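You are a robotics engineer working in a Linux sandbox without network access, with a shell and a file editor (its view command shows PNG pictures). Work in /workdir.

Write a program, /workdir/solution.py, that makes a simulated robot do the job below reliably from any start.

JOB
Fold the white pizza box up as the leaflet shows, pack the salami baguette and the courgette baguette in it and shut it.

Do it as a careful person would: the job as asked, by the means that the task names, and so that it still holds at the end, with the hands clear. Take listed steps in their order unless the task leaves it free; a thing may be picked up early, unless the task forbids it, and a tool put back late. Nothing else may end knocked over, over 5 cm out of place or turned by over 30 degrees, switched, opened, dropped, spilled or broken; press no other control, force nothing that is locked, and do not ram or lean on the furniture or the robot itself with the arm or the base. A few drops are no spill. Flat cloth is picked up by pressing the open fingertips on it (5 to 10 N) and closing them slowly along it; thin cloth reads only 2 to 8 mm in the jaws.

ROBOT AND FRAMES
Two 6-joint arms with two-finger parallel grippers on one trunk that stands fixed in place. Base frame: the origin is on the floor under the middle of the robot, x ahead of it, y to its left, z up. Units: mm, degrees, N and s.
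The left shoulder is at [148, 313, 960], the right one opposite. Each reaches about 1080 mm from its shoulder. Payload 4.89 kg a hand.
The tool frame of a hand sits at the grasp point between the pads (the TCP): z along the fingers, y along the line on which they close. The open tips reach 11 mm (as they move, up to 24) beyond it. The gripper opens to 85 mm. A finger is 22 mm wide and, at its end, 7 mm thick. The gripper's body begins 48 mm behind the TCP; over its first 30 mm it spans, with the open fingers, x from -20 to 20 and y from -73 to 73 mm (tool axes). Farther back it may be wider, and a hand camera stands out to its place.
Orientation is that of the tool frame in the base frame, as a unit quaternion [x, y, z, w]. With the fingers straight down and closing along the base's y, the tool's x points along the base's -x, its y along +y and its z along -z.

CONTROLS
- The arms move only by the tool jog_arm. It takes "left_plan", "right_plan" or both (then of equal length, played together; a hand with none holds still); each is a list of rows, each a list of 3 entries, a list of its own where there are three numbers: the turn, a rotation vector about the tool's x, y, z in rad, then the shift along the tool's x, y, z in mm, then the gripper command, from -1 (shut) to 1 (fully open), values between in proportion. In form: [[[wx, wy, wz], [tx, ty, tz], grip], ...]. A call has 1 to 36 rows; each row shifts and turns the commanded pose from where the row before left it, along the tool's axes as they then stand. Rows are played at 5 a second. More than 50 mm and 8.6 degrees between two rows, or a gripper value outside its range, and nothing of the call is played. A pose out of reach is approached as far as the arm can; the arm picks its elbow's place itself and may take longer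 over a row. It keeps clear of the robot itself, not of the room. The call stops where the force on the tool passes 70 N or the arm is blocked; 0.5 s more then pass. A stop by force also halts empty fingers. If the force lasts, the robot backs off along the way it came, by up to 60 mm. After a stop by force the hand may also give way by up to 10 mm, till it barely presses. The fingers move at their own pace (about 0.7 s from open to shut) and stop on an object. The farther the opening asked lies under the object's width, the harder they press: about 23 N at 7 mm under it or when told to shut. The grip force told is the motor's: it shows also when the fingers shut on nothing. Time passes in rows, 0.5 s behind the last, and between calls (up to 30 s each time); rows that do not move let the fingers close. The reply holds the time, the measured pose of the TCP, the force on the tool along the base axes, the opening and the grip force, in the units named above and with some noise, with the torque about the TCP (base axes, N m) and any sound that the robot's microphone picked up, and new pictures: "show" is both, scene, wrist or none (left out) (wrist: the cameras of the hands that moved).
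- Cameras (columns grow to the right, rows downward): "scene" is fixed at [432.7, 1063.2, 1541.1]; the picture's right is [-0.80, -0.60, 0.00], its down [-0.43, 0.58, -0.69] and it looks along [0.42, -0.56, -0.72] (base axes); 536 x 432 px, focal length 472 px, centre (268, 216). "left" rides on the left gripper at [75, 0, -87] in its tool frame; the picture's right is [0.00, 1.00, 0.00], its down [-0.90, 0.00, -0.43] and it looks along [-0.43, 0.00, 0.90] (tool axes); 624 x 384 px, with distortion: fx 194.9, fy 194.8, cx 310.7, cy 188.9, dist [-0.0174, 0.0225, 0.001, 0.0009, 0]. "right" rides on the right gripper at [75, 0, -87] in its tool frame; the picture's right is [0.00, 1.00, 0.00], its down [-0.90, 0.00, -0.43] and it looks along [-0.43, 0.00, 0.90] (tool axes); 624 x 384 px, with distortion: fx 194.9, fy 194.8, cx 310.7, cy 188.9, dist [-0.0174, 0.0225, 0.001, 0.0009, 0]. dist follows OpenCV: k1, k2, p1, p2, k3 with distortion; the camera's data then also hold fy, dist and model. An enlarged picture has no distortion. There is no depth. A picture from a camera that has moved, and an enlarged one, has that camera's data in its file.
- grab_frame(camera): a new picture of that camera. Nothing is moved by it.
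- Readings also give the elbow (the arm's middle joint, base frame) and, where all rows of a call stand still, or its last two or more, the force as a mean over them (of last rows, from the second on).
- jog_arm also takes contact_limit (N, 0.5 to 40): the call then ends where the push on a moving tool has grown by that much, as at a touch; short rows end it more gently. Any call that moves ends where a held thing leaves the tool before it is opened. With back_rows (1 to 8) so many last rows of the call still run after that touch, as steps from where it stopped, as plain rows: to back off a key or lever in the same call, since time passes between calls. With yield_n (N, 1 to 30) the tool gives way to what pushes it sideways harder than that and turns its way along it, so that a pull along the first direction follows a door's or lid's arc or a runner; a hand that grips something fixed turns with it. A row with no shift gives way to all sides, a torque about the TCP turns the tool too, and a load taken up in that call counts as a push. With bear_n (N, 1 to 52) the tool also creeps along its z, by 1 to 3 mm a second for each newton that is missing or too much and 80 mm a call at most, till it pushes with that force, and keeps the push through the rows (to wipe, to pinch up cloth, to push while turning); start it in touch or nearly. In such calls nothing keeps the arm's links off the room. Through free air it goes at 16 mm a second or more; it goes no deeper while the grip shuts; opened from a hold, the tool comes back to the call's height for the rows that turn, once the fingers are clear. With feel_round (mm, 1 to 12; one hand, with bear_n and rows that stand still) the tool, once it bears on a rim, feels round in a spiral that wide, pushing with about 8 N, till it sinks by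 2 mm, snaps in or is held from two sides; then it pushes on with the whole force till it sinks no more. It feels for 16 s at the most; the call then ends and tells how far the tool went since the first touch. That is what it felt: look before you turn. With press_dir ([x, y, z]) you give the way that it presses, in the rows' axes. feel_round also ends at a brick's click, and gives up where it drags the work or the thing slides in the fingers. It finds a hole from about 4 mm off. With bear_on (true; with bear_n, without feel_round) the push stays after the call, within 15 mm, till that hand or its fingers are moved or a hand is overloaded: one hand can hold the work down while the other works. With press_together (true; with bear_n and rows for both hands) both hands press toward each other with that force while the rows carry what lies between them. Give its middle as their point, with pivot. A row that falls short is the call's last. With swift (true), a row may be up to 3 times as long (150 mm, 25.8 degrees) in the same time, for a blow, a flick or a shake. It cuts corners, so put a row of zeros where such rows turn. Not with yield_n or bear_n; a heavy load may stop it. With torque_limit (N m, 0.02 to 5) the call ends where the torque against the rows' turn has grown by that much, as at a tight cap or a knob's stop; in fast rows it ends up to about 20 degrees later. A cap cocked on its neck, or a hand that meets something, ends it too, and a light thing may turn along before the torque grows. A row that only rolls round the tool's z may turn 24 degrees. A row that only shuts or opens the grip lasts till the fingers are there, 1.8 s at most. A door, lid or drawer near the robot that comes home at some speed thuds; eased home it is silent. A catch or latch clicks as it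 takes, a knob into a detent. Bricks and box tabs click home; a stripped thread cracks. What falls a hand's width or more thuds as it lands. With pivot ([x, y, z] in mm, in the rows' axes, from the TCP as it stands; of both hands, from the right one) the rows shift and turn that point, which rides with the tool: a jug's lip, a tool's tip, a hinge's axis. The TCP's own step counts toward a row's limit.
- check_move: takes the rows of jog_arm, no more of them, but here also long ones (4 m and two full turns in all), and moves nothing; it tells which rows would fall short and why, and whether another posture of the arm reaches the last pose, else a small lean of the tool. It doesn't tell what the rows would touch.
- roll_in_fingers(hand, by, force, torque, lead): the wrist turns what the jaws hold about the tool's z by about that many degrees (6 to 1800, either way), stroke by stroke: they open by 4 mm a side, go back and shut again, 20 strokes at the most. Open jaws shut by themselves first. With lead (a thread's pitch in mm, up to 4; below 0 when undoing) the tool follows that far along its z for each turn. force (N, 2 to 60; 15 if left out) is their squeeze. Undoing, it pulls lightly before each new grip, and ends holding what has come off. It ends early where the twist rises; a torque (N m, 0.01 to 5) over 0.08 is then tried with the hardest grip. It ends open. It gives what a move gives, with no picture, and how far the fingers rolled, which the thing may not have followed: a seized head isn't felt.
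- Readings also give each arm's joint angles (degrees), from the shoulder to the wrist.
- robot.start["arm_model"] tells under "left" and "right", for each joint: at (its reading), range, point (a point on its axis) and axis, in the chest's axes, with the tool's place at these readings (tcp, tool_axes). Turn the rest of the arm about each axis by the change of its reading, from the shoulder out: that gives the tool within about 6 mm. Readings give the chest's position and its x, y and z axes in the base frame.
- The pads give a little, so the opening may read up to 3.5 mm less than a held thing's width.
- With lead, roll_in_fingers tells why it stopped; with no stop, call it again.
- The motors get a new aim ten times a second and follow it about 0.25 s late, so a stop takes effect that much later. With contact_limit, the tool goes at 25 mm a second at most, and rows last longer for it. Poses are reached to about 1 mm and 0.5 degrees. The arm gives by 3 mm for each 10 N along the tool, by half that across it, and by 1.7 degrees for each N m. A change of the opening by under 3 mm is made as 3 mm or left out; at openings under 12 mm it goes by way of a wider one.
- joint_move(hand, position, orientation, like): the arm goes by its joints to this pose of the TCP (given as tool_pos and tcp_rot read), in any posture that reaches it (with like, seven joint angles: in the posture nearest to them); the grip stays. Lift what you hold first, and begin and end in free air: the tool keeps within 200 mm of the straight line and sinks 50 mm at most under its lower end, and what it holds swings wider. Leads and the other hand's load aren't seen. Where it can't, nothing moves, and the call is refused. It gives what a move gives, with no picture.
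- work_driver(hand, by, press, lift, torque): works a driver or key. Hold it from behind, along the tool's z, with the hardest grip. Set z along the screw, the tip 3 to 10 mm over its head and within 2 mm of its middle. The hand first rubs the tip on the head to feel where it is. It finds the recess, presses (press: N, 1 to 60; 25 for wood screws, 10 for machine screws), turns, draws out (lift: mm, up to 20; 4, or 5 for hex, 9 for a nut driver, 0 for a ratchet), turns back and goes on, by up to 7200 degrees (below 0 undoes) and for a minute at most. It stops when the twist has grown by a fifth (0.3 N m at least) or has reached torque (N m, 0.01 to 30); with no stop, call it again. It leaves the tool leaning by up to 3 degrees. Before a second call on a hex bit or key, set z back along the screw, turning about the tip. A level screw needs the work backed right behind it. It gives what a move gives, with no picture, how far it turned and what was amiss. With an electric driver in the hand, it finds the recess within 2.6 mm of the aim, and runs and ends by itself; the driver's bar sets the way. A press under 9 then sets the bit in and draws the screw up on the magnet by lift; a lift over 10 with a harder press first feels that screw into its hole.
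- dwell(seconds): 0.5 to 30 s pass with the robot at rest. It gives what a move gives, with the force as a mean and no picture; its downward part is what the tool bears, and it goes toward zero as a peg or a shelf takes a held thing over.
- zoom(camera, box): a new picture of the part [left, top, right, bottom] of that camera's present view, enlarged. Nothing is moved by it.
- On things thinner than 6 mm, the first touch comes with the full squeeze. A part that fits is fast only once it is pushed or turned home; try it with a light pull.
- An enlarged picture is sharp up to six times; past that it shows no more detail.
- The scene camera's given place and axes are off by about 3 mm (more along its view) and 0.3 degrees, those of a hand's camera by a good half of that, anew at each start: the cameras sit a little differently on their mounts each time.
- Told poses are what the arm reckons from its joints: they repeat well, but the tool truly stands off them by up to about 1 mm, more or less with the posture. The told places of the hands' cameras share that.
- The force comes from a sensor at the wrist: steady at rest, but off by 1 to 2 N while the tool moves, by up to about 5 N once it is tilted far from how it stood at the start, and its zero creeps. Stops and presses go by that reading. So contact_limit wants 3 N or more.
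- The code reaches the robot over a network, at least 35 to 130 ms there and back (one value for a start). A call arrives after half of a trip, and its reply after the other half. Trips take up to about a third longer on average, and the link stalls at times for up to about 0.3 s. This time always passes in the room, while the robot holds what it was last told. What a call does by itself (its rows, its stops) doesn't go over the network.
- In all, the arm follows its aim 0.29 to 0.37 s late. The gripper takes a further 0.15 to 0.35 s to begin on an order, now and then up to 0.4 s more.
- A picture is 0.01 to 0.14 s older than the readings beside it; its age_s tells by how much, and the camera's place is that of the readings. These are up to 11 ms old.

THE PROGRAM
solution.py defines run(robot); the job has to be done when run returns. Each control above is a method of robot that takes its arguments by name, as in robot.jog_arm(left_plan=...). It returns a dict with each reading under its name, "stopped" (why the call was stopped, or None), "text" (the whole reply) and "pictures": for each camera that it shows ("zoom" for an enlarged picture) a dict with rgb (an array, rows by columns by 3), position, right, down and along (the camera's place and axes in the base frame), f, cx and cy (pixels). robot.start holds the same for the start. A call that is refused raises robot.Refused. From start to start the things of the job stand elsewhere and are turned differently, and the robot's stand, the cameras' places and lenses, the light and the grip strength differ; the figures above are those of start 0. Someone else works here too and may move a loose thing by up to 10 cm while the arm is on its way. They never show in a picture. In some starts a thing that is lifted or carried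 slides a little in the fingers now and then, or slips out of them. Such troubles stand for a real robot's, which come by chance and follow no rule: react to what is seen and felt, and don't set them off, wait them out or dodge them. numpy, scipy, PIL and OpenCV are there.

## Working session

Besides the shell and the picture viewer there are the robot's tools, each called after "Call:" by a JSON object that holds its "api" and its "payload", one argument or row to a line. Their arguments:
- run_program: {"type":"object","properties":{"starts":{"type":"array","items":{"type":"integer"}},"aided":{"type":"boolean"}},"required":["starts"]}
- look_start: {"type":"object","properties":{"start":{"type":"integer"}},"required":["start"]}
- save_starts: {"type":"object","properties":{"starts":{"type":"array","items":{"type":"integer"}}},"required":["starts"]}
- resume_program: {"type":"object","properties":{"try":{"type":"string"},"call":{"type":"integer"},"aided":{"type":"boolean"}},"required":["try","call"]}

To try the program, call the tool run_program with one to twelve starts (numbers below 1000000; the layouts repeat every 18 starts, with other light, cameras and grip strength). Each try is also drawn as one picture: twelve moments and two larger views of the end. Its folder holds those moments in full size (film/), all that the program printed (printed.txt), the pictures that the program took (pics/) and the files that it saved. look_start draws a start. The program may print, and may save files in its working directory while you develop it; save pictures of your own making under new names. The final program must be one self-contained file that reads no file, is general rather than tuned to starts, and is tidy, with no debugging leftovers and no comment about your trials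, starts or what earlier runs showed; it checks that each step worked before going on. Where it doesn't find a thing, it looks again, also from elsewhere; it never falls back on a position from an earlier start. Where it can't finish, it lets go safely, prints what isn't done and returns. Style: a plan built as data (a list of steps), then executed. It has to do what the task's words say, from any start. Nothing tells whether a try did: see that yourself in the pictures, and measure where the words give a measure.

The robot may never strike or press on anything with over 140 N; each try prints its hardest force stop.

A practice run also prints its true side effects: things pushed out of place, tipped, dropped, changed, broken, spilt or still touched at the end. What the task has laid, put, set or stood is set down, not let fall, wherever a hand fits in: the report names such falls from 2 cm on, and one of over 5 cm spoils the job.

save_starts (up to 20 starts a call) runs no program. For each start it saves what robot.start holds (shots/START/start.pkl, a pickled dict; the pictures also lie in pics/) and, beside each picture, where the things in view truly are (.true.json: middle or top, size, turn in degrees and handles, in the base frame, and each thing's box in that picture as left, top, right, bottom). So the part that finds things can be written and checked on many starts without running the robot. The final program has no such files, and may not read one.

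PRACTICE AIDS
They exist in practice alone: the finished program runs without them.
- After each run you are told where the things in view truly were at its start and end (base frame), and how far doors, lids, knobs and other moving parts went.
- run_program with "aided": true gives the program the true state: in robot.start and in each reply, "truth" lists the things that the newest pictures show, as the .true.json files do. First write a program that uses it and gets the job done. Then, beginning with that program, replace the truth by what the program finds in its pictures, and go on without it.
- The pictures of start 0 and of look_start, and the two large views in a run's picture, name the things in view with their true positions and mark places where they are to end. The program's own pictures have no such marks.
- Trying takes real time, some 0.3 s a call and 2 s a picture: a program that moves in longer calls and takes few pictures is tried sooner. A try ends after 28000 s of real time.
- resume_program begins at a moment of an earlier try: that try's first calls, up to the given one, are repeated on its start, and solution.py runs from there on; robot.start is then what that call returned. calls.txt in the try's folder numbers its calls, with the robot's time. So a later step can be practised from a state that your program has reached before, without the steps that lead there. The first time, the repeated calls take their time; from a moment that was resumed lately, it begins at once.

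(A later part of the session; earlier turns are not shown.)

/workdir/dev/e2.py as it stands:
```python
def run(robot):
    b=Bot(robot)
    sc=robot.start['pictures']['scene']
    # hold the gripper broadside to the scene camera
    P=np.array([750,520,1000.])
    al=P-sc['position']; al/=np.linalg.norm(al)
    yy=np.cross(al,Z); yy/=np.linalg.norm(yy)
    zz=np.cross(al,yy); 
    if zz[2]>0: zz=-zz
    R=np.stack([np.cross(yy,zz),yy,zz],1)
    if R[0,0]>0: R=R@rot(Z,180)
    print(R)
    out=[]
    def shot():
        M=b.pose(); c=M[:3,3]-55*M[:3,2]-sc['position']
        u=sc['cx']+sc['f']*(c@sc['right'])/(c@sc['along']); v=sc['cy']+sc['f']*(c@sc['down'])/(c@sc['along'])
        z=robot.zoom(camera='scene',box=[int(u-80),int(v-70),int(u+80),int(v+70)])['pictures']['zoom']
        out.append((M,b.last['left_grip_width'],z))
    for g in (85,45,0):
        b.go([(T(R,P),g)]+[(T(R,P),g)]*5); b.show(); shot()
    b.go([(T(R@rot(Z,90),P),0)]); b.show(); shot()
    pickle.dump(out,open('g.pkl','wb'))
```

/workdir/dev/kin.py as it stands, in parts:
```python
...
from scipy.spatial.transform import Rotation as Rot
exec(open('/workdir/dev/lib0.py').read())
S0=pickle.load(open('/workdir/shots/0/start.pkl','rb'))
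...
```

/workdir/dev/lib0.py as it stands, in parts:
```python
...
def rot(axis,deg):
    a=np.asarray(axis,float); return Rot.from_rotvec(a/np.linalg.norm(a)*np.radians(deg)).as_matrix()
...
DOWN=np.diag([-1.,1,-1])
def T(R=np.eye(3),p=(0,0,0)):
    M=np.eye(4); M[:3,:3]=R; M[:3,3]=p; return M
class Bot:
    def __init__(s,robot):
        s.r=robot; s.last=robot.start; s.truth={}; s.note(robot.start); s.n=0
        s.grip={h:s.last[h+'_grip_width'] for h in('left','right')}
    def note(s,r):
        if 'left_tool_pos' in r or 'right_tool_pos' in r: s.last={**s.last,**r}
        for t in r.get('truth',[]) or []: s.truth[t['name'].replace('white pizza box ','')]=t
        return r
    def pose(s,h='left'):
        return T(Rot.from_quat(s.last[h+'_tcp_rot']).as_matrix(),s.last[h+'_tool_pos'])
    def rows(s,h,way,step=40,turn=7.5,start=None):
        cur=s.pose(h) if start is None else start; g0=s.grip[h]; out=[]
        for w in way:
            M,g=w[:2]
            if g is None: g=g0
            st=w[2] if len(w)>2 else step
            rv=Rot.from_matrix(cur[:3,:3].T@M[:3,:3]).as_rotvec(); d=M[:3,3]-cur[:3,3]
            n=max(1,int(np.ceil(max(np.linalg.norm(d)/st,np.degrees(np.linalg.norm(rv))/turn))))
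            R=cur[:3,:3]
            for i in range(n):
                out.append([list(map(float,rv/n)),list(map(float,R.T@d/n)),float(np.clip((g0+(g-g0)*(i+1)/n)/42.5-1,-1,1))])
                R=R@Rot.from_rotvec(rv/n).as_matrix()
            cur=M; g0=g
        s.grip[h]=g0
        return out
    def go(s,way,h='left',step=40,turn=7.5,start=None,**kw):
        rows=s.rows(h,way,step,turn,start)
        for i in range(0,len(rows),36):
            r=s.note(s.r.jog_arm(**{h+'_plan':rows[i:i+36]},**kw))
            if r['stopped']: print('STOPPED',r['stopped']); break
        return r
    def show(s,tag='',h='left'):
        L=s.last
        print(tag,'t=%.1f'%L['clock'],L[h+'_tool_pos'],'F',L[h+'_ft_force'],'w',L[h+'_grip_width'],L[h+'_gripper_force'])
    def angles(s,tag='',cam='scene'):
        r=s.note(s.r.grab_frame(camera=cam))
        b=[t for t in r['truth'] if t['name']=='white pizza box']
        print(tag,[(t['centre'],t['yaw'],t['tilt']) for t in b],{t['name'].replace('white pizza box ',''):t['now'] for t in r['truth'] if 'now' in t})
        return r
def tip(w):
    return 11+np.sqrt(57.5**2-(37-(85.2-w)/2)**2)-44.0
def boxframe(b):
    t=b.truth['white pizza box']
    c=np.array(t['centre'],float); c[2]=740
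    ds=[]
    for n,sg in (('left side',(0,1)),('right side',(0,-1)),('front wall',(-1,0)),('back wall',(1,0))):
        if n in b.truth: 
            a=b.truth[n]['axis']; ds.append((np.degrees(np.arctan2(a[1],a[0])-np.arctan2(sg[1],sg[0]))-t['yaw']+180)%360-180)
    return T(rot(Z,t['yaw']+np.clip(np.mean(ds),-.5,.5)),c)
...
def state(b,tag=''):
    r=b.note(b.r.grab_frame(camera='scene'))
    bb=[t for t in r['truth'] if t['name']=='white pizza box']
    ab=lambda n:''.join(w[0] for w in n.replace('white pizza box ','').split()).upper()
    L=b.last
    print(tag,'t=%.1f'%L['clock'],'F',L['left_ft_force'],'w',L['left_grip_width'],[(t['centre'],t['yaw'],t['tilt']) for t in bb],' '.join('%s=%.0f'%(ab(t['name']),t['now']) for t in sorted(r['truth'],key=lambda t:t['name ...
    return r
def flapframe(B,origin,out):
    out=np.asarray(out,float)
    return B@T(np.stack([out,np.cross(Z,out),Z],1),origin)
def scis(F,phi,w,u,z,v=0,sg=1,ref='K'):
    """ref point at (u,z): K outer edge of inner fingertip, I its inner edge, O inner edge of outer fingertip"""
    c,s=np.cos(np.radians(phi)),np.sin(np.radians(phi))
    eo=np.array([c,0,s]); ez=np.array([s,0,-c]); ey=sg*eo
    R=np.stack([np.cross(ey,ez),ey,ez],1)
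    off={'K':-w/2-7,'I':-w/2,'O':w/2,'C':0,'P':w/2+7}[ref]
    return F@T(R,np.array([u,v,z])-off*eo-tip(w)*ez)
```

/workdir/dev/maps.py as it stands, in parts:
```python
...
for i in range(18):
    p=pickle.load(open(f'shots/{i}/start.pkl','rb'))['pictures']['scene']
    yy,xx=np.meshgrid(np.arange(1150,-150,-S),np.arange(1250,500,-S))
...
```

Call:
{"api": "run_program", "payload": {
  "starts": [10],
  "aided": true
}}

```text
start 10: the program ran to its end; ended at 152 s after 85 calls; force stops 0; side effects: none; picture: runs/009_start10/film.png
truly, at the start (base frame, mm): white pizza box middle [744.0, 472.0, 741.0], turned -7.0 degrees; salami baguette middle [698.0, 122.0, 763.0], turned -84.0 degrees; white pizza box inside top [744.0, 474.0, 743.0], turned -7.0 degrees; courgette baguette middle [790.0, 124.0, 763.0], turned -92.0 degrees; red plug middle [756.0, -58.0, 747.0], turned -81.0 degrees; serving board middle [743.0, 123.0, 746.0], turned -89.0 degrees; yellow plug middle [758.0, -198.0, 747.0], turned -81.0 degrees; white pizza box left side middle [629.0, 487.0, 741.0], turned to 0.0 degrees (shut 90.0, open 0.0); white pizza box inner wall middle [722.0, 298.0, 741.0], turned to 0.0 degrees (shut 90.0, open 0.0); white pizza box left front ear middle [614.0, 365.0, 741.0], turned to -0.0 degrees (shut 90.0, open 0.0); white pizza box left back ear middle [644.0, 606.0, 741.0], turned to 0.0 degrees (shut 90.0, open 0.0); white pizza box wall top middle [725.0, 325.0, 741.0], turned to -0.0 degrees (shut 90.0, open 0.0); white pizza box front wall middle [728.0, 352.0, 741.0], turned to -0.0 degrees (shut 90.0, open 0.0)
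truly, at the end (base frame, mm): white pizza box middle [798.0, 516.0, 742.0], turned 1.0 degrees; salami baguette middle [698.0, 122.0, 763.0], turned -84.0 degrees; white pizza box inside top [798.0, 518.0, 743.0], turned 1.0 degrees; courgette baguette middle [790.0, 124.0, 763.0], turned -92.0 degrees; white pizza box left side middle [682.0, 514.0, 742.0], turned to 0.0 degrees (shut 90.0, open 0.0); white pizza box left back ear middle [680.0, 634.0, 742.0], turned to 0.1 degrees (shut 90.0, open 0.0); white pizza box left front ear middle [685.0, 392.0, 742.0], turned to 0.1 degrees (shut 90.0, open 0.0); white pizza box front wall middle [800.0, 396.0, 742.0], turned to 0.0 degrees (shut 90.0, open 0.0); white pizza box back wall middle [796.0, 637.0, 741.0], turned to -0.0 degrees (shut 90.0, open 0.0); white pizza box wall top middle [801.0, 368.0, 742.0], turned to 0.0 degrees (shut 90.0, open 0.0); white pizza box inner wall middle [801.0, 341.0, 742.0], turned to 0.0 degrees (shut 90.0, open 0.0); white pizza box left lid wing middle [688.0, 754.0, 742.0], turned to 0.0 degrees (shut 90.0, open 0.0); white pizza box right side middle [914.0, 518.0, 742.0], turned to 0.0 degrees (shut 90.0, open 0.0); red plug middle [756.0, -58.0, 747.0], turned -81.0 degrees; serving board middle [743.0, 123.0, 746.0], turned -89.0 degrees; white pizza box lid middle [794.0, 753.0, 741.0], turned to -0.0 degrees (shut 90.0, open 0.0)
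truly, parts that move: white pizza box left side turns from 90 (shut) to 0 (open) degrees: 0 at the start, 0 to 8.2 on the way, 0 at the end; white pizza box inner wall turns from 90 (shut) to 0 (open) degrees: 0 at the start, 0 to 0 on the way, 0 at the end; white pizza box left front ear turns from 90 (shut) to 0 (open) degrees: -0 at the start, -0 to 0.1 on the way, 0.1 at the end; white pizza box left back ear turns from 90 (shut) to 0 (open) degrees: 0 at the start, 0 to 0.1 on the way, 0.1 at the end; white pizza box wall top turns from 90 (shut) to 0 (open) degrees: -0 at the start, -0 to -0 on the way, 0 at the end; white pizza box front wall turns from 90 (shut) to 0 (open) degrees: -0 at the start, -0 to -0 on the way, 0 at the end; white pizza box back wall turns from 90 (shut) to 0 (open) degrees: -0 at the start, -0 to -0 on the way, -0 at the end; white pizza box right side turns from 90 (shut) to 0 (open) degrees: 0 at the start, 0 to 0 on the way, 0 at the end
 70 t=74.9 F [-2.0, 1.7, 2.8] w 40.2 [([732.0, 509.0, 742.0], -3.0, 0)] 
       [-0.14, -0.2, 0.05] 0.0 wcmd 39.9
released from 70 t=77.8 F [0.4, -0.3, 0.3] w 80.0 [([733.0, 509.0, 742.0], -3.0, 0)] 
down t=81.0 [616.0, 516.1, 747.0] F [1.2, -1.0, 2.2] w 67.1 1.1
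 th 0 t=83.4 F [-1.1, -0.8, 1.3] w 58.5 [([732.0, 509.0, 741.0], -3.0, 0)] 
       [0.16, -0.03, 0.06] 3.8 wcmd 56.9
STOPPED stopped in row 8 (left hand): the held thing left the tool; the commanded pose is now the measured one
 th 30 t=85.9 F [-0.5, 0.1, 1.4] w 52.6 [([741.0, 509.0, 741.0], -3.0, 0)] LS=4
       [-0.04, -0.08, -0.01] 0.3 wcmd 53.8
 th 60 t=88.6 F [-1.4, 1.1, 3.4] w 44.5 [([741.0, 510.0, 741.0], -3.0, 0)] LS=1
       [-0.08, -0.19, 0.01] 0.1 wcmd 44.4
 th 90 t=91.9 F [-2.1, 2.2, 3.6] w 31.6 [([743.0, 509.0, 741.0], -3.0, 0)] LS=1
       [-0.18, -0.33, 0.11] 0.1 wcmd 31.3
released from 90 t=95.0 F [0.1, -0.2, -0.1] w 80.3 [([747.0, 510.0, 741.0], -2.0, 0)] LS=1
down t=98.3 [621.6, 515.3, 749.9] F [-28.0, 0.7, 13.9] w 75.7 18.5
 th 1 t=100.7 F [-35.2, 0.9, 19.1] w 76.8 [([750.0, 511.0, 742.0], -2.0, 0)] 
       [0.23, 1.09, 0.23] 23.7 wcmd 56.8
STOPPED stopped in row 7 (left hand): the held thing left the tool; the commanded pose is now the measured one
 th 37 t=103.0 F [-0.7, -0.5, 3.3] w 53.0 [([777.0, 513.0, 741.0], 0.0, 0)] 
       [-0.03, -0.08, -0.02] 0.2 wcmd 52.6
 th 74 t=106.1 F [-2.2, 1.2, 2.5] w 38.6 [([772.0, 513.0, 741.0], 0.0, 0)] 
       [-0.15, -0.21, 0.07] 0.2 wcmd 38.4
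 th 110 t=109.6 F [-2.3, 1.9, 4.0] w 17.9 [([773.0, 514.0, 741.0], 0.0, 0)] 
       [-0.25, -0.34, 0.16] 0.0 wcmd 18.5
released from 110 t=112.7 F [-0.1, -0.1, 0.0] w 80.3 [([776.0, 514.0, 742.0], 0.0, 0)] 
down t=116.0 [658.9, 513.8, 749.1] F [1.4, -2.3, 6.5] w 69.8 3.1
 th 0 t=118.3 F [-2.8, -0.2, 11.6] w 60.1 [([786.0, 516.0, 741.0], 1.0, 0)] 
       [0.16, 0.03, 0.04] 3.4 wcmd 56.9
STOPPED stopped in row 6 (left hand): the held thing left the tool; the commanded pose is now the measured one
 th 43 t=120.6 F [-1.0, -0.1, 4.4] w 50.7 [([786.0, 516.0, 741.0], 1.0, 0)] 
       [-0.07, -0.19, -0.04] 1.0 wcmd 51.0
 th 87 t=123.7 F [-2.4, 1.7, 3.2] w 32.8 [([786.0, 516.0, 741.0], 1.0, 0)] 
       [-0.17, -0.33, 0.11] 0.0 wcmd 32.8
 th 130 t=127.4 F [-2.6, 3.2, 4.5] w 5.1 [([787.0, 517.0, 741.0], 1.0, 0)] 
       [-0.25, -0.43, 0.22] 0.1 wcmd 4.8
released from 130 t=130.7 F [0.2, 0.1, 0.1] w 80.3 [([798.0, 516.0, 742.0], 1.0, 0)] 
wait t=151.4 F [0.1, -0.2, 0.0] w 80.3 [([798.0, 516.0, 742.0], 1.0, 0)]
```

```bash
cd /workdir; head -42 runs/009_start10/printed.txt | cut -c1-200
```

```text
touch t=5.1 [750.3, 522.2, 753.8] F [-3.7, -0.5, 13.3] w 85.4 0.5
dragged t=7.7 [701.9, 568.9, 753.5] F [4.1, -2.4, 10.6] w 86.6 1.1
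 t=7.7 F [4.1, -2.4, 10.6] w 86.6 [([705.0, 509.0, 741.0], -4.0, 0)] 
 t=9.2 F [0.2, 0.2, -0.1] w 85.0 [([704.0, 509.0, 742.0], -4.0, 0)] 
down t=14.3 [586.4, 518.9, 746.3] F [1.9, -0.9, 0.8] w 68.2 0.5
 th 0 t=16.6 F [0.7, -1.1, 1.1] w 56.9 [([704.0, 509.0, 741.0], -4.0, 0)] 
       [0.12, 0.07, 0.05] 0.8 wcmd 56.9
 th 5 t=19.1 F [-0.2, -2.1, 3.8] w 56.9 [([705.0, 509.0, 741.0], -4.0, 0)] 
       [0.13, 0.01, 0.01] 1.1 wcmd 56.6
 th 10 t=21.6 F [0.2, -0.5, 2.4] w 57.3 [([706.0, 508.0, 741.0], -4.0, 0)] LS=2
       [0.12, -0.02, 0.05] 1.1 wcmd 56.2
STOPPED stopped in row 8 (left hand): the held thing left the tool; the commanded pose is now the measured one
 th 15 t=24.5 F [0.9, -0.7, -0.2] w 56.2 [([710.0, 509.0, 742.0], -4.0, 0)] LS=1
       [0.08, 0.11, 0.02] 0.1 wcmd 55.7
released from 15 t=27.2 F [-0.1, 0.2, 0.4] w 80.0 [([710.0, 509.0, 742.0], -4.0, 0)] LS=1
down t=30.4 [593.9, 517.0, 747.4] F [1.2, -1.2, 2.2] w 67.1 1.0
 th 1 t=32.8 F [0.0, -1.5, 2.7] w 57.7 [([709.0, 509.0, 741.0], -4.0, 0)] LS=1
       [0.12, 0.02, 0.02] 0.8 wcmd 56.8
STOPPED stopped in row 8 (left hand): the held thing left the tool; the commanded pose is now the measured one
 th 11 t=36.5 F [0.5, -1.0, 1.3] w 56.9 [([716.0, 509.0, 741.0], -4.0, 0)] LS=1
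       [0.12, 0.1, 0.02] 0.2 wcmd 56.1
 th 20 t=39.0 F [0.1, -0.2, 2.6] w 56.9 [([716.0, 509.0, 741.0], -4.0, 0)] LS=1
       [0.08, -0.04, 0.02] 1.0 wcmd 55.1
 th 30 t=41.7 F [-0.2, 0.0, 5.7] w 55.0 [([716.0, 509.0, 741.0], -4.0, 0)] LS=1
       [-0.02, -0.2, 0.04] 1.1 wcmd 53.8
released from 30 t=44.3 F [0.1, 0.0, -0.2] w 79.6 [([717.0, 509.0, 742.0], -4.0, 0)] LS=1
down t=47.6 [601.1, 516.7, 747.1] F [0.8, -1.3, 3.3] w 67.1 1.0
 th 1 t=50.0 F [2.3, -1.2, 2.8] w 57.7 [([716.0, 509.0, 741.0], -4.0, 0)] LS=1
       [0.18, 0.04, 0.06] 1.6 wcmd 56.8
 th 17 t=52.4 F [-0.2, -0.5, 4.8] w 56.9 [([718.0, 509.0, 741.0], -4.0, 0)] LS=8
       [0.0, -0.24, 0.0] 4.4 wcmd 55.5
STOPPED stopped in row 8 (left hand): the held thing left the tool; the commanded pose is now the measured one
 th 34 t=55.3 F [0.3, 0.4, 0.2] w 53.4 [([726.0, 509.0, 742.0], -3.0, 0)] 
       [-0.07, 0.04, 0.01] 0.1 wcmd 53.2
 th 50 t=58.0 F [-1.3, 1.6, 2.3] w 48.4 [([725.0, 509.0, 741.0], -3.0, 0)] 
       [-0.13, -0.16, 0.05] 0.0 wcmd 48.6
released from 50 t=60.7 F [0.4, 0.5, 0.1] w 80.3 [([725.0, 509.0, 742.0], -3.0, 0)] 
down t=64.0 [609.2, 516.0, 747.2] F [1.8, -1.4, 0.0] w 67.5 0.0
 th 0 t=66.4 F [2.1, -1.0, 2.2] w 57.7 [([724.0, 509.0, 741.0], -3.0, 0)] 
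       [0.18, 0.09, 0.06] 0.8 wcmd 56.9
STOPPED stopped in row 8 (left hand): the held thing left the tool; the commanded pose is now the measured one
 th 23 t=69.0 F [1.0, -0.4, -0.4] w 55.4 [([734.0, 509.0, 742.0], -3.0, 0)] 
```

```bash
cd /workdir; python3 - <<'EOF'
s=open('dev/lib0.py').read()
a=s.index('class Bot'); e=s.index('def tip(')
new='''class Bot:
    def __init__(s,robot):
        s.r=robot; s.last=dict(robot.start); s.truth={}; s.note(robot.start)
        if 'left_tool_pos' not in s.last: s.note(robot.dwell(seconds=.5))
        s.grip={h:s.last[h+'_grip_width'] for h in('left','right')}
        s.cmd={h:s.pose(h) for h in('left','right')}
    def note(s,r):
        if 'left_tool_pos' in r or 'right_tool_pos' in r: s.last={**s.last,**r}
        for t in r.get('truth',[]) or []: s.truth[t['name'].replace('white pizza box ','')]=t
        return r
    def pose(s,h='left'):
        return T(Rot.from_quat(s.last[h+'_tcp_rot']).as_matrix(),s.last[h+'_tool_pos'])
    def path(s,h,way,step,turn):
        cur=s.cmd[h]; g0=s.grip[h]; out=[]
        for w in way:
            M,g=w[:2]
            if M is None: M=cur
            if g is None: g=g0
            st=w[2] if len(w)>2 else step
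            rv=Rot.from_matrix(cur[:3,:3].T@M[:3,:3]).as_rotvec(); d=M[:3,3]-cur[:3,3]
            n=max(1,int(np.ceil(max(np.linalg.norm(d)/st,np.degrees(np.linalg.norm(rv))/turn)-1e-6)))
            for i in range(1,n+1):
                out.append((T(cur[:3,:3]@Rot.from_rotvec(rv*i/n).as_matrix(),cur[:3,3]+d*i/n),g0+(g-g0)*i/n))
            cur=M; g0=g
        return out
    def rows(s,h,path):
        cur=s.cmd[h]; out=[]
        for M,g in path:
            D=np.linalg.inv(cur)@M; cur=M
            out.append([Rot.from_matrix(D[:3,:3]).as_rotvec().tolist(),D[:3,3].tolist(),float(np.clip(g/42.5-1,-1,1))])
        return out
    def go(s,way,h='left',step=40,turn=7.5,**kw):
        P=s.path(h,way,step,turn)
        while P:
            c,P=P[:36],P[36:]
            r=s.note(s.r.jog_arm(**{h+'_plan':s.rows(h,c)},**kw))
            s.cmd[h],s.grip[h]=c[-1]
            if r['stopped'] or 'bear_n' in kw or 'yield_n' in kw: s.cmd[h]=s.pose(h)
            if r['stopped']:
                print('STOPPED',r['stopped'][:90])
                if 'held thing' in r['stopped']:
                    k=int(r['stopped'].split('row ')[1].split()[0]); P=c[k-1:]+P; continue
                break
        return r
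    def err(s,h='left'):
        D=np.linalg.inv(s.cmd[h])@s.pose(h)
        return np.round(s.pose(h)[:3,3]-s.cmd[h][:3,3],1).tolist(),np.round(np.degrees(Rot.from_matrix(D[:3,:3]).as_rotvec()),1).tolist()
    def show(s,tag='',h='left'):
        L=s.last
        print(tag,'t=%.1f'%L['clock'],L[h+'_tool_pos'],'err',*s.err(h),'F',L[h+'_ft_force'],'w',L[h+'_grip_width'],L[h+'_gripper_force'])
    def force(s,h='left',t=1):
        return np.array(s.note(s.r.dwell(seconds=t))[h+'_mean force'])
def lean(az,tilt,roll=0):
    """fingers point towards azimuth az, tilted from the vertical; roll 0: closing direction level, camera underneath"""
    return rot(Z,az)@rot(Y,-tilt)@DOWN@rot(Z,roll)
def at(R,p,off):
    return T(R,np.asarray(p,float)-R@np.asarray(off,float))
def up(M,d): return T(p=[0,0,d])@M
'''
open('dev/lib0.py','w').write(s[:a]+new+s[e:])
EOF
cat > dev/e6.py <<'EOF'
def run(robot):
    b=Bot(robot)
    B=boxframe(b)
    M=B@T(DOWN,[0,0,3+11+1])
    b.go([(up(M,80),85),(M,85),(up(M,-7),85,3)]); print(b.force()); b.show('touch')
    b.go([(None,None)]*3); print(b.force()); b.show('still')
    B2=T(np.eye(3),[675,505,740])
    b.go([(B2@T(DOWN,[0,0,8]),85,4)],turn=1); b.show('dragged'); state(b)
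    b.go([(B2@T(DOWN,[0,0,100]),85)]); b.force(); b.show('up'); state(b)
    B=boxframe(b)
    R=lean(52,40,180)
    p=(B@[-30,-80,3,1])[:3]
    H=at(R,p,[-11,0,24])
    b.go([(T(R,[520,200,950]),0),(up(H,40),0),(up(H,3),0)],'right'); b.force(); b.show('pre','right'); print(b.last['right_joint angles'])
    b.go([(up(H,-6),0,2)],'right'); b.force(); b.show('press','right')
    Rh=rot(Y,-45)@rot(Z,90)@DOWN
    w=85; s=1 if Rh[2,1]<0 else -1
    P=lambda x,z:B@at(Rh,[x,40,z],[0,s*w/2,tip(w)])
    b.go([(P(-170,100),w),(P(-170,-12),w),(P(-135,-12),w)]); f0=b.force(); b.show('pre')
    def E(th): return -91.5-48*np.cos(np.radians(th))-1.5*np.sin(np.radians(th)),1.5+48*np.sin(np.radians(th))-1.5*np.cos(np.radians(th))
    for th in (0,3,6,10,15,20,30,40,30,20,10,0):
        x,z=E(th)
        b.go([(P(x+7,z-7),w,4)]); f=b.force()-f0; state(b,'%d dF %s'%(th,np.round(f,1)))
EOF
cat dev/lib0.py dev/e6.py > solution.py
```

```text
(no output)
```

Call:
{"api": "run_program", "payload": {
  "starts": [10],
  "aided": true
}}

```text
start 10: the program ran to its end; ended at 70 s after 52 calls; force stops 0; side effects: snack box is still touched; picture: runs/010_start10/film.png
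truly, at the start (base frame, mm): white pizza box middle [744.0, 472.0, 741.0], turned -7.0 degrees; salami baguette middle [698.0, 122.0, 763.0], turned -84.0 degrees; white pizza box inside top [744.0, 474.0, 743.0], turned -7.0 degrees; courgette baguette middle [790.0, 124.0, 763.0], turned -92.0 degrees; red plug middle [756.0, -58.0, 747.0], turned -81.0 degrees; serving board middle [743.0, 123.0, 746.0], turned -89.0 degrees; yellow plug middle [758.0, -198.0, 747.0], turned -81.0 degrees; white pizza box left side middle [629.0, 487.0, 741.0], turned to 0.0 degrees (shut 90.0, open 0.0); white pizza box inner wall middle [722.0, 298.0, 741.0], turned to 0.0 degrees (shut 90.0, open 0.0); white pizza box left front ear middle [614.0, 365.0, 741.0], turned to -0.0 degrees (shut 90.0, open 0.0); white pizza box left back ear middle [644.0, 606.0, 741.0], turned to 0.0 degrees (shut 90.0, open 0.0); white pizza box wall top middle [725.0, 325.0, 741.0], turned to -0.0 degrees (shut 90.0, open 0.0); white pizza box front wall middle [728.0, 352.0, 741.0], turned to -0.0 degrees (shut 90.0, open 0.0)
truly, at the end (base frame, mm): white pizza box middle [683.0, 501.0, 741.0], turned -6.0 degrees; salami baguette middle [698.0, 122.0, 763.0], turned -84.0 degrees; white pizza box inside top [684.0, 503.0, 743.0], turned -6.0 degrees; courgette baguette middle [790.0, 124.0, 763.0], turned -92.0 degrees; white pizza box left side middle [568.0, 513.0, 742.0], turned to 0.7 degrees (shut 90.0, open 0.0); white pizza box front wall middle [671.0, 381.0, 742.0], turned to 1.0 degrees (shut 90.0, open 0.0); white pizza box wall top middle [668.0, 354.0, 742.0], turned to 0.0 degrees (shut 90.0, open 0.0); white pizza box left back ear middle [582.0, 633.0, 742.0],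 turned to 0.0 degrees (shut 90.0, open 0.0); white pizza box left front ear middle [556.0, 392.0, 742.0], turned to 0.0 degrees (shut 90.0, open 0.0); white pizza box inner wall middle [665.0, 327.0, 743.0], turned to -0.0 degrees (shut 90.0, open 0.0); white pizza box back wall middle [696.0, 621.0, 742.0], turned to 0.3 degrees (shut 90.0, open 0.0); white pizza box right front ear middle [785.0, 367.0, 742.0], turned to 1.3 degrees (shut 90.0, open 0.0); white pizza box right side middle [799.0, 489.0, 742.0], turned to 0.0 degrees (shut 90.0, open 0.0); white pizza box left lid wing middle [604.0, 750.0, 742.0], turned to 0.0 degrees (shut 90.0, open 0.0); white pizza box lid middle [709.0, 736.0, 742.0], turned to -0.4 degrees (shut 90.0, open 0.0); white pizza box right back ear middle [811.0, 608.0, 742.0], turned to 0.0 degrees (shut 90.0, open 0.0)
truly, parts that move: white pizza box left side turns from 90 (shut) to 0 (open) degrees: 0 at the start, 0 to 10.3 on the way, 0.7 at the end; white pizza box inner wall turns from 90 (shut) to 0 (open) degrees: 0 at the start, 0 to 0 on the way, -0 at the end; white pizza box left front ear turns from 90 (shut) to 0 (open) degrees: -0 at the start, -0 to -0 on the way, 0 at the end; white pizza box left back ear turns from 90 (shut) to 0 (open) degrees: 0 at the start, 0 to 0 on the way, 0 at the end; white pizza box wall top turns from 90 (shut) to 0 (open) degrees: -0 at the start, -0 to -0 on the way, 0 at the end; white pizza box front wall turns from 90 (shut) to 0 (open) degrees: -0 at the start, -0 to 9.4 on the way, 1 at the end; white pizza box right side turns from 90 (shut) to 0 (open) degrees: 0 at the start, 0 to 0 on the way, 0 at the end; white pizza box back wall turns from 90 (shut) to 0 (open) degrees: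 0 at the start, -2.3 to 0.3 on the way, 0.3 at the end
[-3.73  0.09 12.37]
touch t=5.4 [743.9, 472.2, 753.8] err [-0.1, 0.2, 5.8] [-0.0, -0.2, -0.0] F [-3.8, 0.1, 12.3] w 85.4 0.6
[-3.54  0.12 12.34]
still t=8.3 [744.0, 472.2, 753.8] err [0.0, 0.2, 5.8] [-0.0, -0.2, -0.0] F [-3.6, 0.2, 12.5] w 85.4 0.3
dragged t=13.1 [676.7, 505.2, 752.5] err [1.7, 0.2, 4.5] [0.0, -0.5, 0.3] F [3.8, -2.0, 11.4] w 87.0 3.2
 t=13.1 F [3.8, -2.0, 11.4] w 87.0 [([680.0, 503.0, 741.0], -4.0, 0)] 
STOPPED stopped in row 3 (left hand): the held thing left the tool; the commanded pose is now the 
up t=16.9 [675.2, 504.7, 840.1] err [0.2, -0.3, 0.1] [0.0, 0.0, -0.2] F [0.4, 0.8, 0.0] w 85.0 0.2
 t=16.9 F [0.4, 0.8, 0.0] w 85.0 [([678.0, 503.0, 742.0], -4.0, 0)] 
pre t=25.0 [640.3, 418.6, 772.2] err [1.4, -0.9, 0.7] [0.2, -0.2, -0.7] F [-1.4, 1.2, 1.6] w 0.0 25.0
[46.9, 78.3, 0.0, 34.5, 152.5, 86.5, 175.4]
press t=28.4 [639.9, 418.4, 766.9] err [1.0, -1.1, 4.4] [0.3, 0.1, -0.7] F [-2.2, -0.3, 7.5] w 0.0 21.3
pre t=34.3 [568.0, 549.3, 766.7] err [0.1, -0.5, 0.8] [0.1, -0.1, -0.0] F [2.8, -3.0, -1.0] w 85.0 0.1
0 dF [-0.1 -0.1 -0.2] t=37.1 F [2.7, -3.1, -1.1] w 85.0 [([678.0, 503.0, 741.0], -4.0, 0)] 
3 dF [ 0.  -0.4 -1. ] t=39.8 F [2.9, -3.5, -2.0] w 85.0 [([678.0, 503.0, 742.0], -4.0, 0)] LS=1
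6 dF [-0.2  0.1 -1.4] t=42.5 F [2.6, -3.0, -2.6] w 85.0 [([679.0, 503.0, 742.0], -4.0, 0)] LS=3
10 dF [-0.4 -0.4 -2.1] t=45.2 F [2.6, -3.4, -3.0] w 85.0 [([679.0, 503.0, 743.0], -4.0, 1)] BW=-1 FW=1 LS=4 RFE=1
15 dF [-1.5  0.7 -2.1] t=48.0 F [1.5, -2.4, -3.2] w 85.0 [([680.0, 503.0, 745.0], -4.0, 2)] BW=-2 FW=2 LS=6 L=-1 RFE=2
20 dF [-2.   0.9 -2.8] t=50.9 F [0.8, -2.1, -3.9] w 85.0 [([680.0, 502.0, 748.0], -4.0, 4)] BW=-2 FW=4 LS=6 L=-1 RFE=4
30 dF [-3.7  2.3 -2.5] t=54.0 F [-0.9, -0.5, -3.6] w 85.0 [([683.0, 501.0, 753.0], -5.0, 7)] BW=-2 FW=7 LS=8 L=-1 RFE=6
40 dF [-4.6  2.9 -3.2] t=57.1 F [-1.9, -0.2, -4.2] w 85.4 [([686.0, 499.0, 757.0], -6.0, 9)] BW=-2 FW=9 LS=10 L=-1 RFE=9
30 dF [-0.5  0.8 -2.2] t=60.2 F [2.4, -2.3, -3.4] w 85.0 [([685.0, 500.0, 751.0], -6.0, 6)] BW=-2 FW=6 LS=9 L=-1 RFE=5
20 dF [-0.  -0.1 -1.5] t=63.3 F [2.8, -3.0, -2.6] w 85.0 [([684.0, 501.0, 745.0], -6.0, 2)] BW=-2 FW=2 LS=7 L=-1 RFE=2
10 dF [ 0.4 -0.3  0.2] t=66.4 F [3.2, -3.2, -1.0] w 85.0 [([684.0, 501.0, 741.0], -6.0, 0)] FW=1 LS=1 RFE=1
0 dF [ 0.5 -0.3  0.1] t=69.5 F [3.3, -3.6, -1.1] w 85.0 [([683.0, 501.0, 741.0], -6.0, 0)] FW=1 LS=1 RFE=1
```

```bash
cd /workdir; cat > dev/e7.py <<'EOF'
def scissor(b,F,sg,L=48,d=14,press=11,under=8,thmax=60,pause=(10,20,30,45)):
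    w0=L+d-7
    p0=-np.degrees(np.arctan(2.5/w0))
    M=scis(F,p0,w0+8,L+4,0,sg=sg,ref='O')
    b.go([(up(M,90),w0+8),(up(M,4),w0+8),(up(M,-press),w0+8,3),(None,None),(None,None)]); b.show('down')
    way=[(up(scis(F,p0,w0,L,0,sg=sg,ref='O'),-press),w0-under)]+[(None,None)]*4
    b.go(way); b.show('shut'); way=[]
    for th in range(2,thmax+1,2):
        E=np.array([L*np.cos(np.radians(th)),L*np.sin(np.radians(th))]); K=np.array([-d,3])
        D=E-K; phi=np.degrees(np.arctan2(D[1],D[0])); w=np.hypot(*D)-7
        way.append((up(scis(F,phi,w,-d,3,sg=sg,ref='K'),-press),w-under))
        if th in pause or th==thmax:
            b.go(way); way=[]; state(b,'th %d'%th); print('     ',b.last['left_torque'],b.last['left_gripper_force'],'wgeo %.1f'%w,b.err())
    M=up(b.cmd['left'],press+3)
    b.go([(M,None,4),(M,w+15),(M,w+15),(M,w+15),(M,w+15),(M@T(p=[0,0,-80]),w+15)]); state(b,'released')
def run(robot):
    b=Bot(robot)
    B=boxframe(b)
    scissor(b,flapframe(B,[-91.5,0,0],-X),1,pause=(10,20,30,44))
    B=boxframe(b)
    scissor(b,flapframe(B,[91.5,0,0],X),-1,pause=())
    b.force(t=20); state(b)
EOF
cat dev/lib0.py dev/e7.py > solution.py
```

```text
(no output)
```

Call:
{"api": "run_program", "payload": {
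  "starts": [15],
  "aided": true
}}

```text
start 15: the program ran to its end; ended at 65 s after 24 calls; force stops 0; side effects: none; picture: runs/011_start15/film.png
truly, at the start (base frame, mm): white pizza box middle [757.0, 511.0, 741.0], turned -10.0 degrees; salami baguette middle [891.0, 214.0, 763.0], turned 115.0 degrees; white pizza box inside top [757.0, 513.0, 743.0], turned -10.0 degrees; courgette baguette middle [804.0, 182.0, 763.0], turned 107.0 degrees; white pizza box left side middle [643.0, 531.0, 741.0], turned to 0.0 degrees (shut 90.0, open 0.0); white pizza box left front ear middle [622.0, 411.0, 741.0], turned to -0.0 degrees (shut 90.0, open 0.0); white pizza box left back ear middle [664.0, 650.0, 741.0], turned to 0.0 degrees (shut 90.0, open 0.0); white pizza box front wall middle [736.0, 392.0, 741.0], turned to -0.0 degrees (shut 90.0, open 0.0); white pizza box back wall middle [778.0, 630.0, 741.0], turned to -0.0 degrees (shut 90.0, open 0.0); white pizza box wall top middle [731.0, 365.0, 741.0], turned to -0.0 degrees (shut 90.0, open 0.0); white pizza box left lid wing middle [694.0, 766.0, 741.0], turned to 0.0 degrees (shut 90.0, open 0.0); white pizza box inner wall middle [727.0, 339.0, 741.0], turned to 0.0 degrees (shut 90.0, open 0.0); white pizza box lid middle [798.0, 744.0, 741.0], turned to 0.0 degrees (shut 90.0, open 0.0)
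truly, at the end (base frame, mm): white pizza box middle [770.0, 511.0, 742.0], turned -10.0 degrees; salami baguette middle [891.0, 214.0, 763.0], turned 115.0 degrees; white pizza box inside top [771.0, 513.0, 743.0], turned -10.0 degrees; courgette baguette middle [804.0, 182.0, 763.0], turned 107.0 degrees; white pizza box right side middle [884.0, 490.0, 742.0], turned to 0.1 degrees (shut 90.0, open 0.0); white pizza box front wall middle [749.0, 392.0, 742.0], turned to 0.0 degrees (shut 90.0, open 0.0); white pizza box back wall middle [792.0, 630.0, 742.0], turned to -0.0 degrees (shut 90.0, open 0.0); white pizza box left side middle [658.0, 531.0, 751.0], turned to 21.9 degrees (shut 90.0, open 0.0); white pizza box wall top middle [744.0, 365.0, 742.0], turned to -0.0 degrees (shut 90.0, open 0.0); white pizza box right front ear middle [862.0, 370.0, 742.0], turned to 0.2 degrees (shut 90.0, open 0.0); white pizza box right back ear middle [905.0, 609.0, 742.0], turned to 0.1 degrees (shut 90.0, open 0.0); white pizza box inner wall middle [739.0, 339.0, 742.0], turned to -0.0 degrees (shut 90.0, open 0.0); white pizza box left front ear middle [637.0, 411.0, 751.0], turned to 0.2 degrees (shut 90.0, open 0.0); white pizza box left back ear middle [680.0, 649.0, 750.0], turned to 0.1 degrees (shut 90.0, open 0.0); white pizza box lid middle [812.0, 743.0, 741.0], turned to -0.0 degrees (shut 90.0, open 0.0); white pizza box right lid wing middle [917.0, 728.0, 742.0], turned to 0.0 degrees (shut 90.0, open 0.0)
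truly, parts that move: white pizza box left side turns from 90 (shut) to 0 (open) degrees: 0 at the start, 0 to 48.4 on the way, 21.9 at the end; white pizza box left front ear turns from 90 (shut) to 0 (open) degrees: -0 at the start, -0 to 0.2 on the way, 0.2 at the end; white pizza box left back ear turns from 90 (shut) to 0 (open) degrees: 0 at the start, 0 to 0.1 on the way, 0.1 at the end; white pizza box front wall turns from 90 (shut) to 0 (open) degrees: -0 at the start, -0 to 0.1 on the way, 0 at the end; white pizza box back wall turns from 90 (shut) to 0 (open) degrees: -0 at the start, -0 to -0 on the way, -0 at the end; white pizza box wall top turns from 90 (shut) to 0 (open) degrees: -0 at the start, -0 to -0 on the way, -0 at the end; white pizza box left lid wing turns from 90 (shut) to 0 (open) degrees: 0 at the start, 0 to 0 on the way, 0 at the end; white pizza box inner wall turns from 90 (shut) to 0 (open) degrees: 0 at the start, 0 to 0 on the way, -0 at the end
down t=5.0 [646.6, 530.1, 759.2] err [0.8, -0.0, 10.5] [-0.3, -0.1, -0.1] F [-3.8, -2.5, 24.5] w 64.9 8.4
STOPPED stopped in row 5 (left hand): the held thing left the tool; the commanded pose is now the 
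shut t=9.0 [646.5, 531.0, 762.1] err [0.8, 0.9, 11.7] [0.1, -0.2, -0.1] F [-3.7, -0.4, 30.0] w 50.4 8.5
th 10 t=11.4 F [-2.4, 1.8, 23.2] w 48.8 [([763.0, 511.0, 741.0], -10.0, 0)] LS=5
      [-0.27, -0.58, 0.01] 14.4 wgeo 54.5 ([1.7, 0.9, 9.1], [1.5, -0.3, -0.1])
th 20 t=13.4 F [-3.8, -0.9, 20.6] w 48.8 [([763.0, 511.0, 741.0], -10.0, 0)] LS=13
      [-0.08, -0.52, -0.03] 15.1 wgeo 53.6 ([1.0, 0.9, 7.8], [1.5, -0.3, 0.0])
th 30 t=15.6 F [-7.4, 2.5, 20.2] w 47.1 [([763.0, 511.0, 741.0], -10.0, 0)] LS=22
      [-0.18, -0.38, -0.04] 15.1 wgeo 52.4 ([0.6, 1.0, 7.7], [0.9, -0.3, -0.1])
th 44 t=18.0 F [-6.6, 2.5, 20.5] w 45.5 [([764.0, 511.0, 741.0], -10.0, 0)] LS=34
      [0.05, -0.21, -0.06] 14.0 wgeo 50.2 ([-0.2, 1.0, 7.2], [0.5, -0.2, -0.0])
th 60 t=21.2 F [-7.1, 2.7, 25.5] w 41.2 [([767.0, 511.0, 741.0], -10.0, 0)] LS=48
      [0.06, 0.06, -0.12] 12.7 wgeo 47.1 ([-0.0, 1.0, 8.2], [-0.0, -0.1, -0.1])
released t=24.6 F [-0.9, -0.5, -1.2] w 62.1 [([768.0, 510.0, 742.0], -10.0, 0)] LS=22
down t=28.8 [880.4, 490.5, 759.4] err [1.2, -0.4, 10.7] [0.2, -0.1, -0.1] F [-3.0, -2.0, 20.1] w 63.9 7.4
shut t=31.3 [881.8, 490.2, 762.6] err [2.5, -0.7, 12.2] [0.2, -0.2, 0.1] F [0.4, -0.8, 23.0] w 49.7 16.7
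STOPPED stopped in row 12 (left hand): the held thing left the tool; the commanded pose is now the
th 60 t=40.1 F [1.2, 0.1, 4.2] w 39.6 [([771.0, 511.0, 741.0], -10.0, 0)] LS=22
      [-0.04, 0.19, -0.01] 0.1 wgeo 47.1 ([-0.2, 0.3, 1.7], [-0.2, -0.1, -0.3])
released t=43.5 F [1.0, 1.1, 1.1] w 62.8 [([770.0, 511.0, 742.0], -10.0, 0)] LS=22
 t=64.4 F [1.0, 1.1, 1.4] w 62.8 [([770.0, 511.0, 742.0], -10.0, 0)] LS=22
```

```bash
cd /workdir; cat >> dev/lib0.py <<'EOF'
SHOTS=[]
def snap(b,h='left',box=(225,190,400,300),tag=''):
    import cv2
    im=b.note(b.r.zoom(camera=h,box=list(box)))['pictures']['zoom']['rgb']
    im=cv2.resize(im,(400,int(400*im.shape[0]/im.shape[1])),interpolation=cv2.INTER_AREA)
    im=np.ascontiguousarray(np.pad(im[:320],((0,max(0,320-len(im))),(0,0),(0,0))))
    cv2.putText(im,tag,(4,14),0,.5,(255,0,0),1)
    SHOTS.append(im)
    ims=SHOTS+[0*im]*(-len(SHOTS)%4)
    Image.fromarray(np.vstack([np.hstack(ims[i:i+4]) for i in range(0,len(ims),4)])).save('shots.png')
def snap_scene(b,P,r=150,tag=''):
    sc=b.r.start['pictures'].get('scene') if 'scene' in b.r.start.get('pictures',{}) else None
    if sc is None:
        if not hasattr(b,'sc'): b.sc=b.r.grab_frame(camera='scene')['pictures']['scene']
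        sc=b.sc
    c=np.asarray(P,float)[:3]-sc['position']; z=c@sc['along']
    u=sc['cx']+sc['f']*(c@sc['right'])/z; v=sc['cy']+sc['f']*(c@sc['down'])/z; k=sc['f']*r/z
    snap(b,'scene',[int(max(0,u-k)),int(max(0,v-.8*k)),int(min(536,u+k)),int(min(432,v+.8*k))],tag)
EOF
cat > dev/e7.py <<'EOF'
def scissor(b,F,sg,L=48,d=24,press=17,under=8,thmax=60,pause=(10,20,30,45),pics=True):
    w0=L+d-7
    p0=-np.degrees(np.arctan(3/w0))
    M=scis(F,p0,w0+8,L+4,0,sg=sg,ref='O')
    b.go([(up(M,90),w0+8),(up(M,4),w0+8),(up(M,-press),w0+8,3),(None,None),(None,None)]); b.show('down'); print(b.last['left_torque'])
    if pics: snap(b,tag='down')
    way=[(up(scis(F,p0,w0,L,0,sg=sg,ref='O'),-press),w0-under)]+[(None,None)]*4
    b.go(way); b.show('shut'); way=[]; print(b.last['left_torque'])
    if pics: snap(b,tag='shut')
    for th in range(2,thmax+1,2):
        E=np.array([L*np.cos(np.radians(th)),L*np.sin(np.radians(th))]); K=np.array([-d,3])
        D=E-K; phi=np.degrees(np.arctan2(D[1],D[0])); w=np.hypot(*D)-7
        way.append((up(scis(F,phi,w,-d,3,sg=sg,ref='K'),-press),w-under))
        if th in pause or th==thmax:
            b.go(way); way=[]; state(b,'th %d'%th); print('     ',b.last['left_torque'],b.last['left_gripper_force'],'wgeo %.1f'%w,b.err())
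            if pics: snap(b,tag='th %d'%th)
    M=up(b.cmd['left'],press+3)
    b.go([(M,None,4),(M,w+15),(M,w+15),(M,w+15),(M,w+15),(M@T(p=[0,0,-80]),w+15)]); state(b,'released')
def run(robot):
    b=Bot(robot)
    B=boxframe(b)
    scissor(b,flapframe(B,[91.5,0,0],X),-1,pause=(6,12,20,30,44))
EOF
cat dev/lib0.py dev/e7.py > solution.py
```

```text
(no output)
```

Call:
{"api": "run_program", "payload": {
  "starts": [15],
  "aided": true
}}

```text
start 15: the program ran to its end; ended at 30 s after 24 calls; force stops 0; side effects: none; picture: runs/012_start15/film.png
truly, at the start (base frame, mm): white pizza box middle [757.0, 511.0, 741.0], turned -10.0 degrees; salami baguette middle [891.0, 214.0, 763.0], turned 115.0 degrees; white pizza box inside top [757.0, 513.0, 743.0], turned -10.0 degrees; courgette baguette middle [804.0, 182.0, 763.0], turned 107.0 degrees; white pizza box left side middle [643.0, 531.0, 741.0], turned to 0.0 degrees (shut 90.0, open 0.0); white pizza box left front ear middle [622.0, 411.0, 741.0], turned to -0.0 degrees (shut 90.0, open 0.0); white pizza box left back ear middle [664.0, 650.0, 741.0], turned to 0.0 degrees (shut 90.0, open 0.0); white pizza box front wall middle [736.0, 392.0, 741.0], turned to -0.0 degrees (shut 90.0, open 0.0); white pizza box back wall middle [778.0, 630.0, 741.0], turned to -0.0 degrees (shut 90.0, open 0.0); white pizza box wall top middle [731.0, 365.0, 741.0], turned to -0.0 degrees (shut 90.0, open 0.0); white pizza box left lid wing middle [694.0, 766.0, 741.0], turned to 0.0 degrees (shut 90.0, open 0.0); white pizza box inner wall middle [727.0, 339.0, 741.0], turned to 0.0 degrees (shut 90.0, open 0.0); white pizza box lid middle [798.0, 744.0, 741.0], turned to 0.0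 degrees (shut 90.0, open 0.0)
truly, at the end (base frame, mm): white pizza box middle [756.0, 512.0, 742.0], turned -10.0 degrees; salami baguette middle [891.0, 214.0, 763.0], turned 115.0 degrees; white pizza box inside top [756.0, 513.0, 743.0], turned -10.0 degrees; courgette baguette middle [804.0, 182.0, 763.0], turned 107.0 degrees; white pizza box right side middle [869.0, 491.0, 745.0], turned to 8.5 degrees (shut 90.0, open 0.0); white pizza box back wall middle [777.0, 631.0, 741.0], turned to -0.0 degrees (shut 90.0, open 0.0); white pizza box front wall middle [734.0, 393.0, 742.0], turned to 0.2 degrees (shut 90.0, open 0.0); white pizza box right back ear middle [890.0, 610.0, 745.0], turned to 0.1 degrees (shut 90.0, open 0.0); white pizza box right front ear middle [847.0, 371.0, 745.0], turned to 0.0 degrees (shut 90.0, open 0.0); white pizza box left side middle [642.0, 532.0, 742.0], turned to 0.0 degrees (shut 90.0, open 0.0); white pizza box wall top middle [729.0, 366.0, 742.0], turned to 0.0 degrees (shut 90.0, open 0.0); white pizza box inner wall middle [725.0, 339.0, 742.0], turned to 0.0 degrees (shut 90.0, open 0.0); white pizza box left back ear middle [663.0, 651.0, 742.0], turned to 0.0 degrees (shut 90.0, open 0.0); white pizza box left front ear middle [620.0, 412.0, 742.0], turned to 0.1 degrees (shut 90.0, open 0.0); white pizza box lid middle [797.0, 744.0, 741.0], turned to 0.0 degrees (shut 90.0, open 0.0); white pizza box right lid wing middle [902.0, 729.0, 742.0], turned to 0.0 degrees (shut 90.0, open 0.0)
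truly, parts that move: white pizza box left side turns from 90 (shut) to 0 (open) degrees: 0 at the start, 0 to 0 on the way, 0 at the end; white pizza box left front ear turns from 90 (shut) to 0 (open) degrees: -0 at the start, -0 to 0.1 on the way, 0.1 at the end; white pizza box left back ear turns from 90 (shut) to 0 (open) degrees: 0 at the start, 0 to 0 on the way, 0 at the end; white pizza box front wall turns from 90 (shut) to 0 (open) degrees: -0 at the start, -0 to 0.3 on the way, 0.2 at the end; white pizza box back wall turns from 90 (shut) to 0 (open) degrees: -0 at the start, -0 to -0 on the way, -0 at the end; white pizza box wall top turns from 90 (shut) to 0 (open) degrees: -0 at the start, -0 to -0 on the way, 0 at the end; white pizza box left lid wing turns from 90 (shut) to 0 (open) degrees: 0 at the start, 0 to 0 on the way, 0 at the end; white pizza box inner wall turns from 90 (shut) to 0 (open) degrees: 0 at the start, 0 to 0 on the way, 0 at the end
down t=6.1 [864.8, 493.4, 755.2] err [1.6, 0.6, 15.0] [0.3, -0.2, -0.1] F [-1.7, -0.7, 27.0] w 77.3 12.7
[-0.06, 0.39, 0.01]
shut t=8.9 [867.7, 493.4, 760.3] err [4.4, 0.7, 18.0] [0.6, -0.1, 0.1] F [6.1, -3.1, 31.4] w 60.0 16.4
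[-0.17, 0.3, 0.03]
th 6 t=11.3 F [9.2, -3.2, 28.9] w 60.5 [([759.0, 511.0, 741.0], -10.0, 0)] RS=4
      [-0.02, 0.81, 0.04] 20.2 wgeo 64.8 ([4.1, 0.4, 16.8], [-0.3, -0.3, -0.1])
th 12 t=13.2 F [7.9, -2.2, 28.3] w 60.5 [([759.0, 511.0, 741.0], -10.0, 0)] RS=9
      [0.15, 0.81, 0.01] 20.0 wgeo 64.3 ([4.1, 0.5, 16.4], [-0.3, -0.3, -0.1])
th 20 t=16.1 F [9.2, -1.5, 26.4] w 58.9 [([758.0, 511.0, 741.0], -10.0, 0)] RS=17
      [0.13, 0.78, 0.02] 20.1 wgeo 63.4 ([4.0, 0.7, 16.0], [-0.3, -0.3, -0.1])
th 30 t=18.5 F [9.5, -2.0, 25.7] w 56.8 [([757.0, 511.0, 741.0], -10.0, 0)] RS=26
      [-0.05, 0.53, 0.02] 19.0 wgeo 61.9 ([4.4, 0.4, 15.6], [0.0, -0.4, 0.0])
th 44 t=22.1 F [-0.9, 0.9, 4.5] w 53.6 [([757.0, 511.0, 741.0], -10.0, 0)] RS=8
      [0.0, 0.08, 0.03] 0.4 wgeo 58.9 ([-0.8, 0.8, 2.3], [-0.1, -0.1, -0.1])
th 60 t=25.2 F [2.0, 0.0, 5.3] w 48.1 [([756.0, 512.0, 741.0], -10.0, 0)] RS=8
      [0.01, 0.22, 0.01] 0.1 wgeo 54.6 ([-0.3, 0.7, 2.3], [0.0, -0.1, -0.2])
released t=29.3 F [0.3, 0.5, 0.5] w 69.7 [([756.0, 512.0, 742.0], -10.0, 0)] RS=8
```

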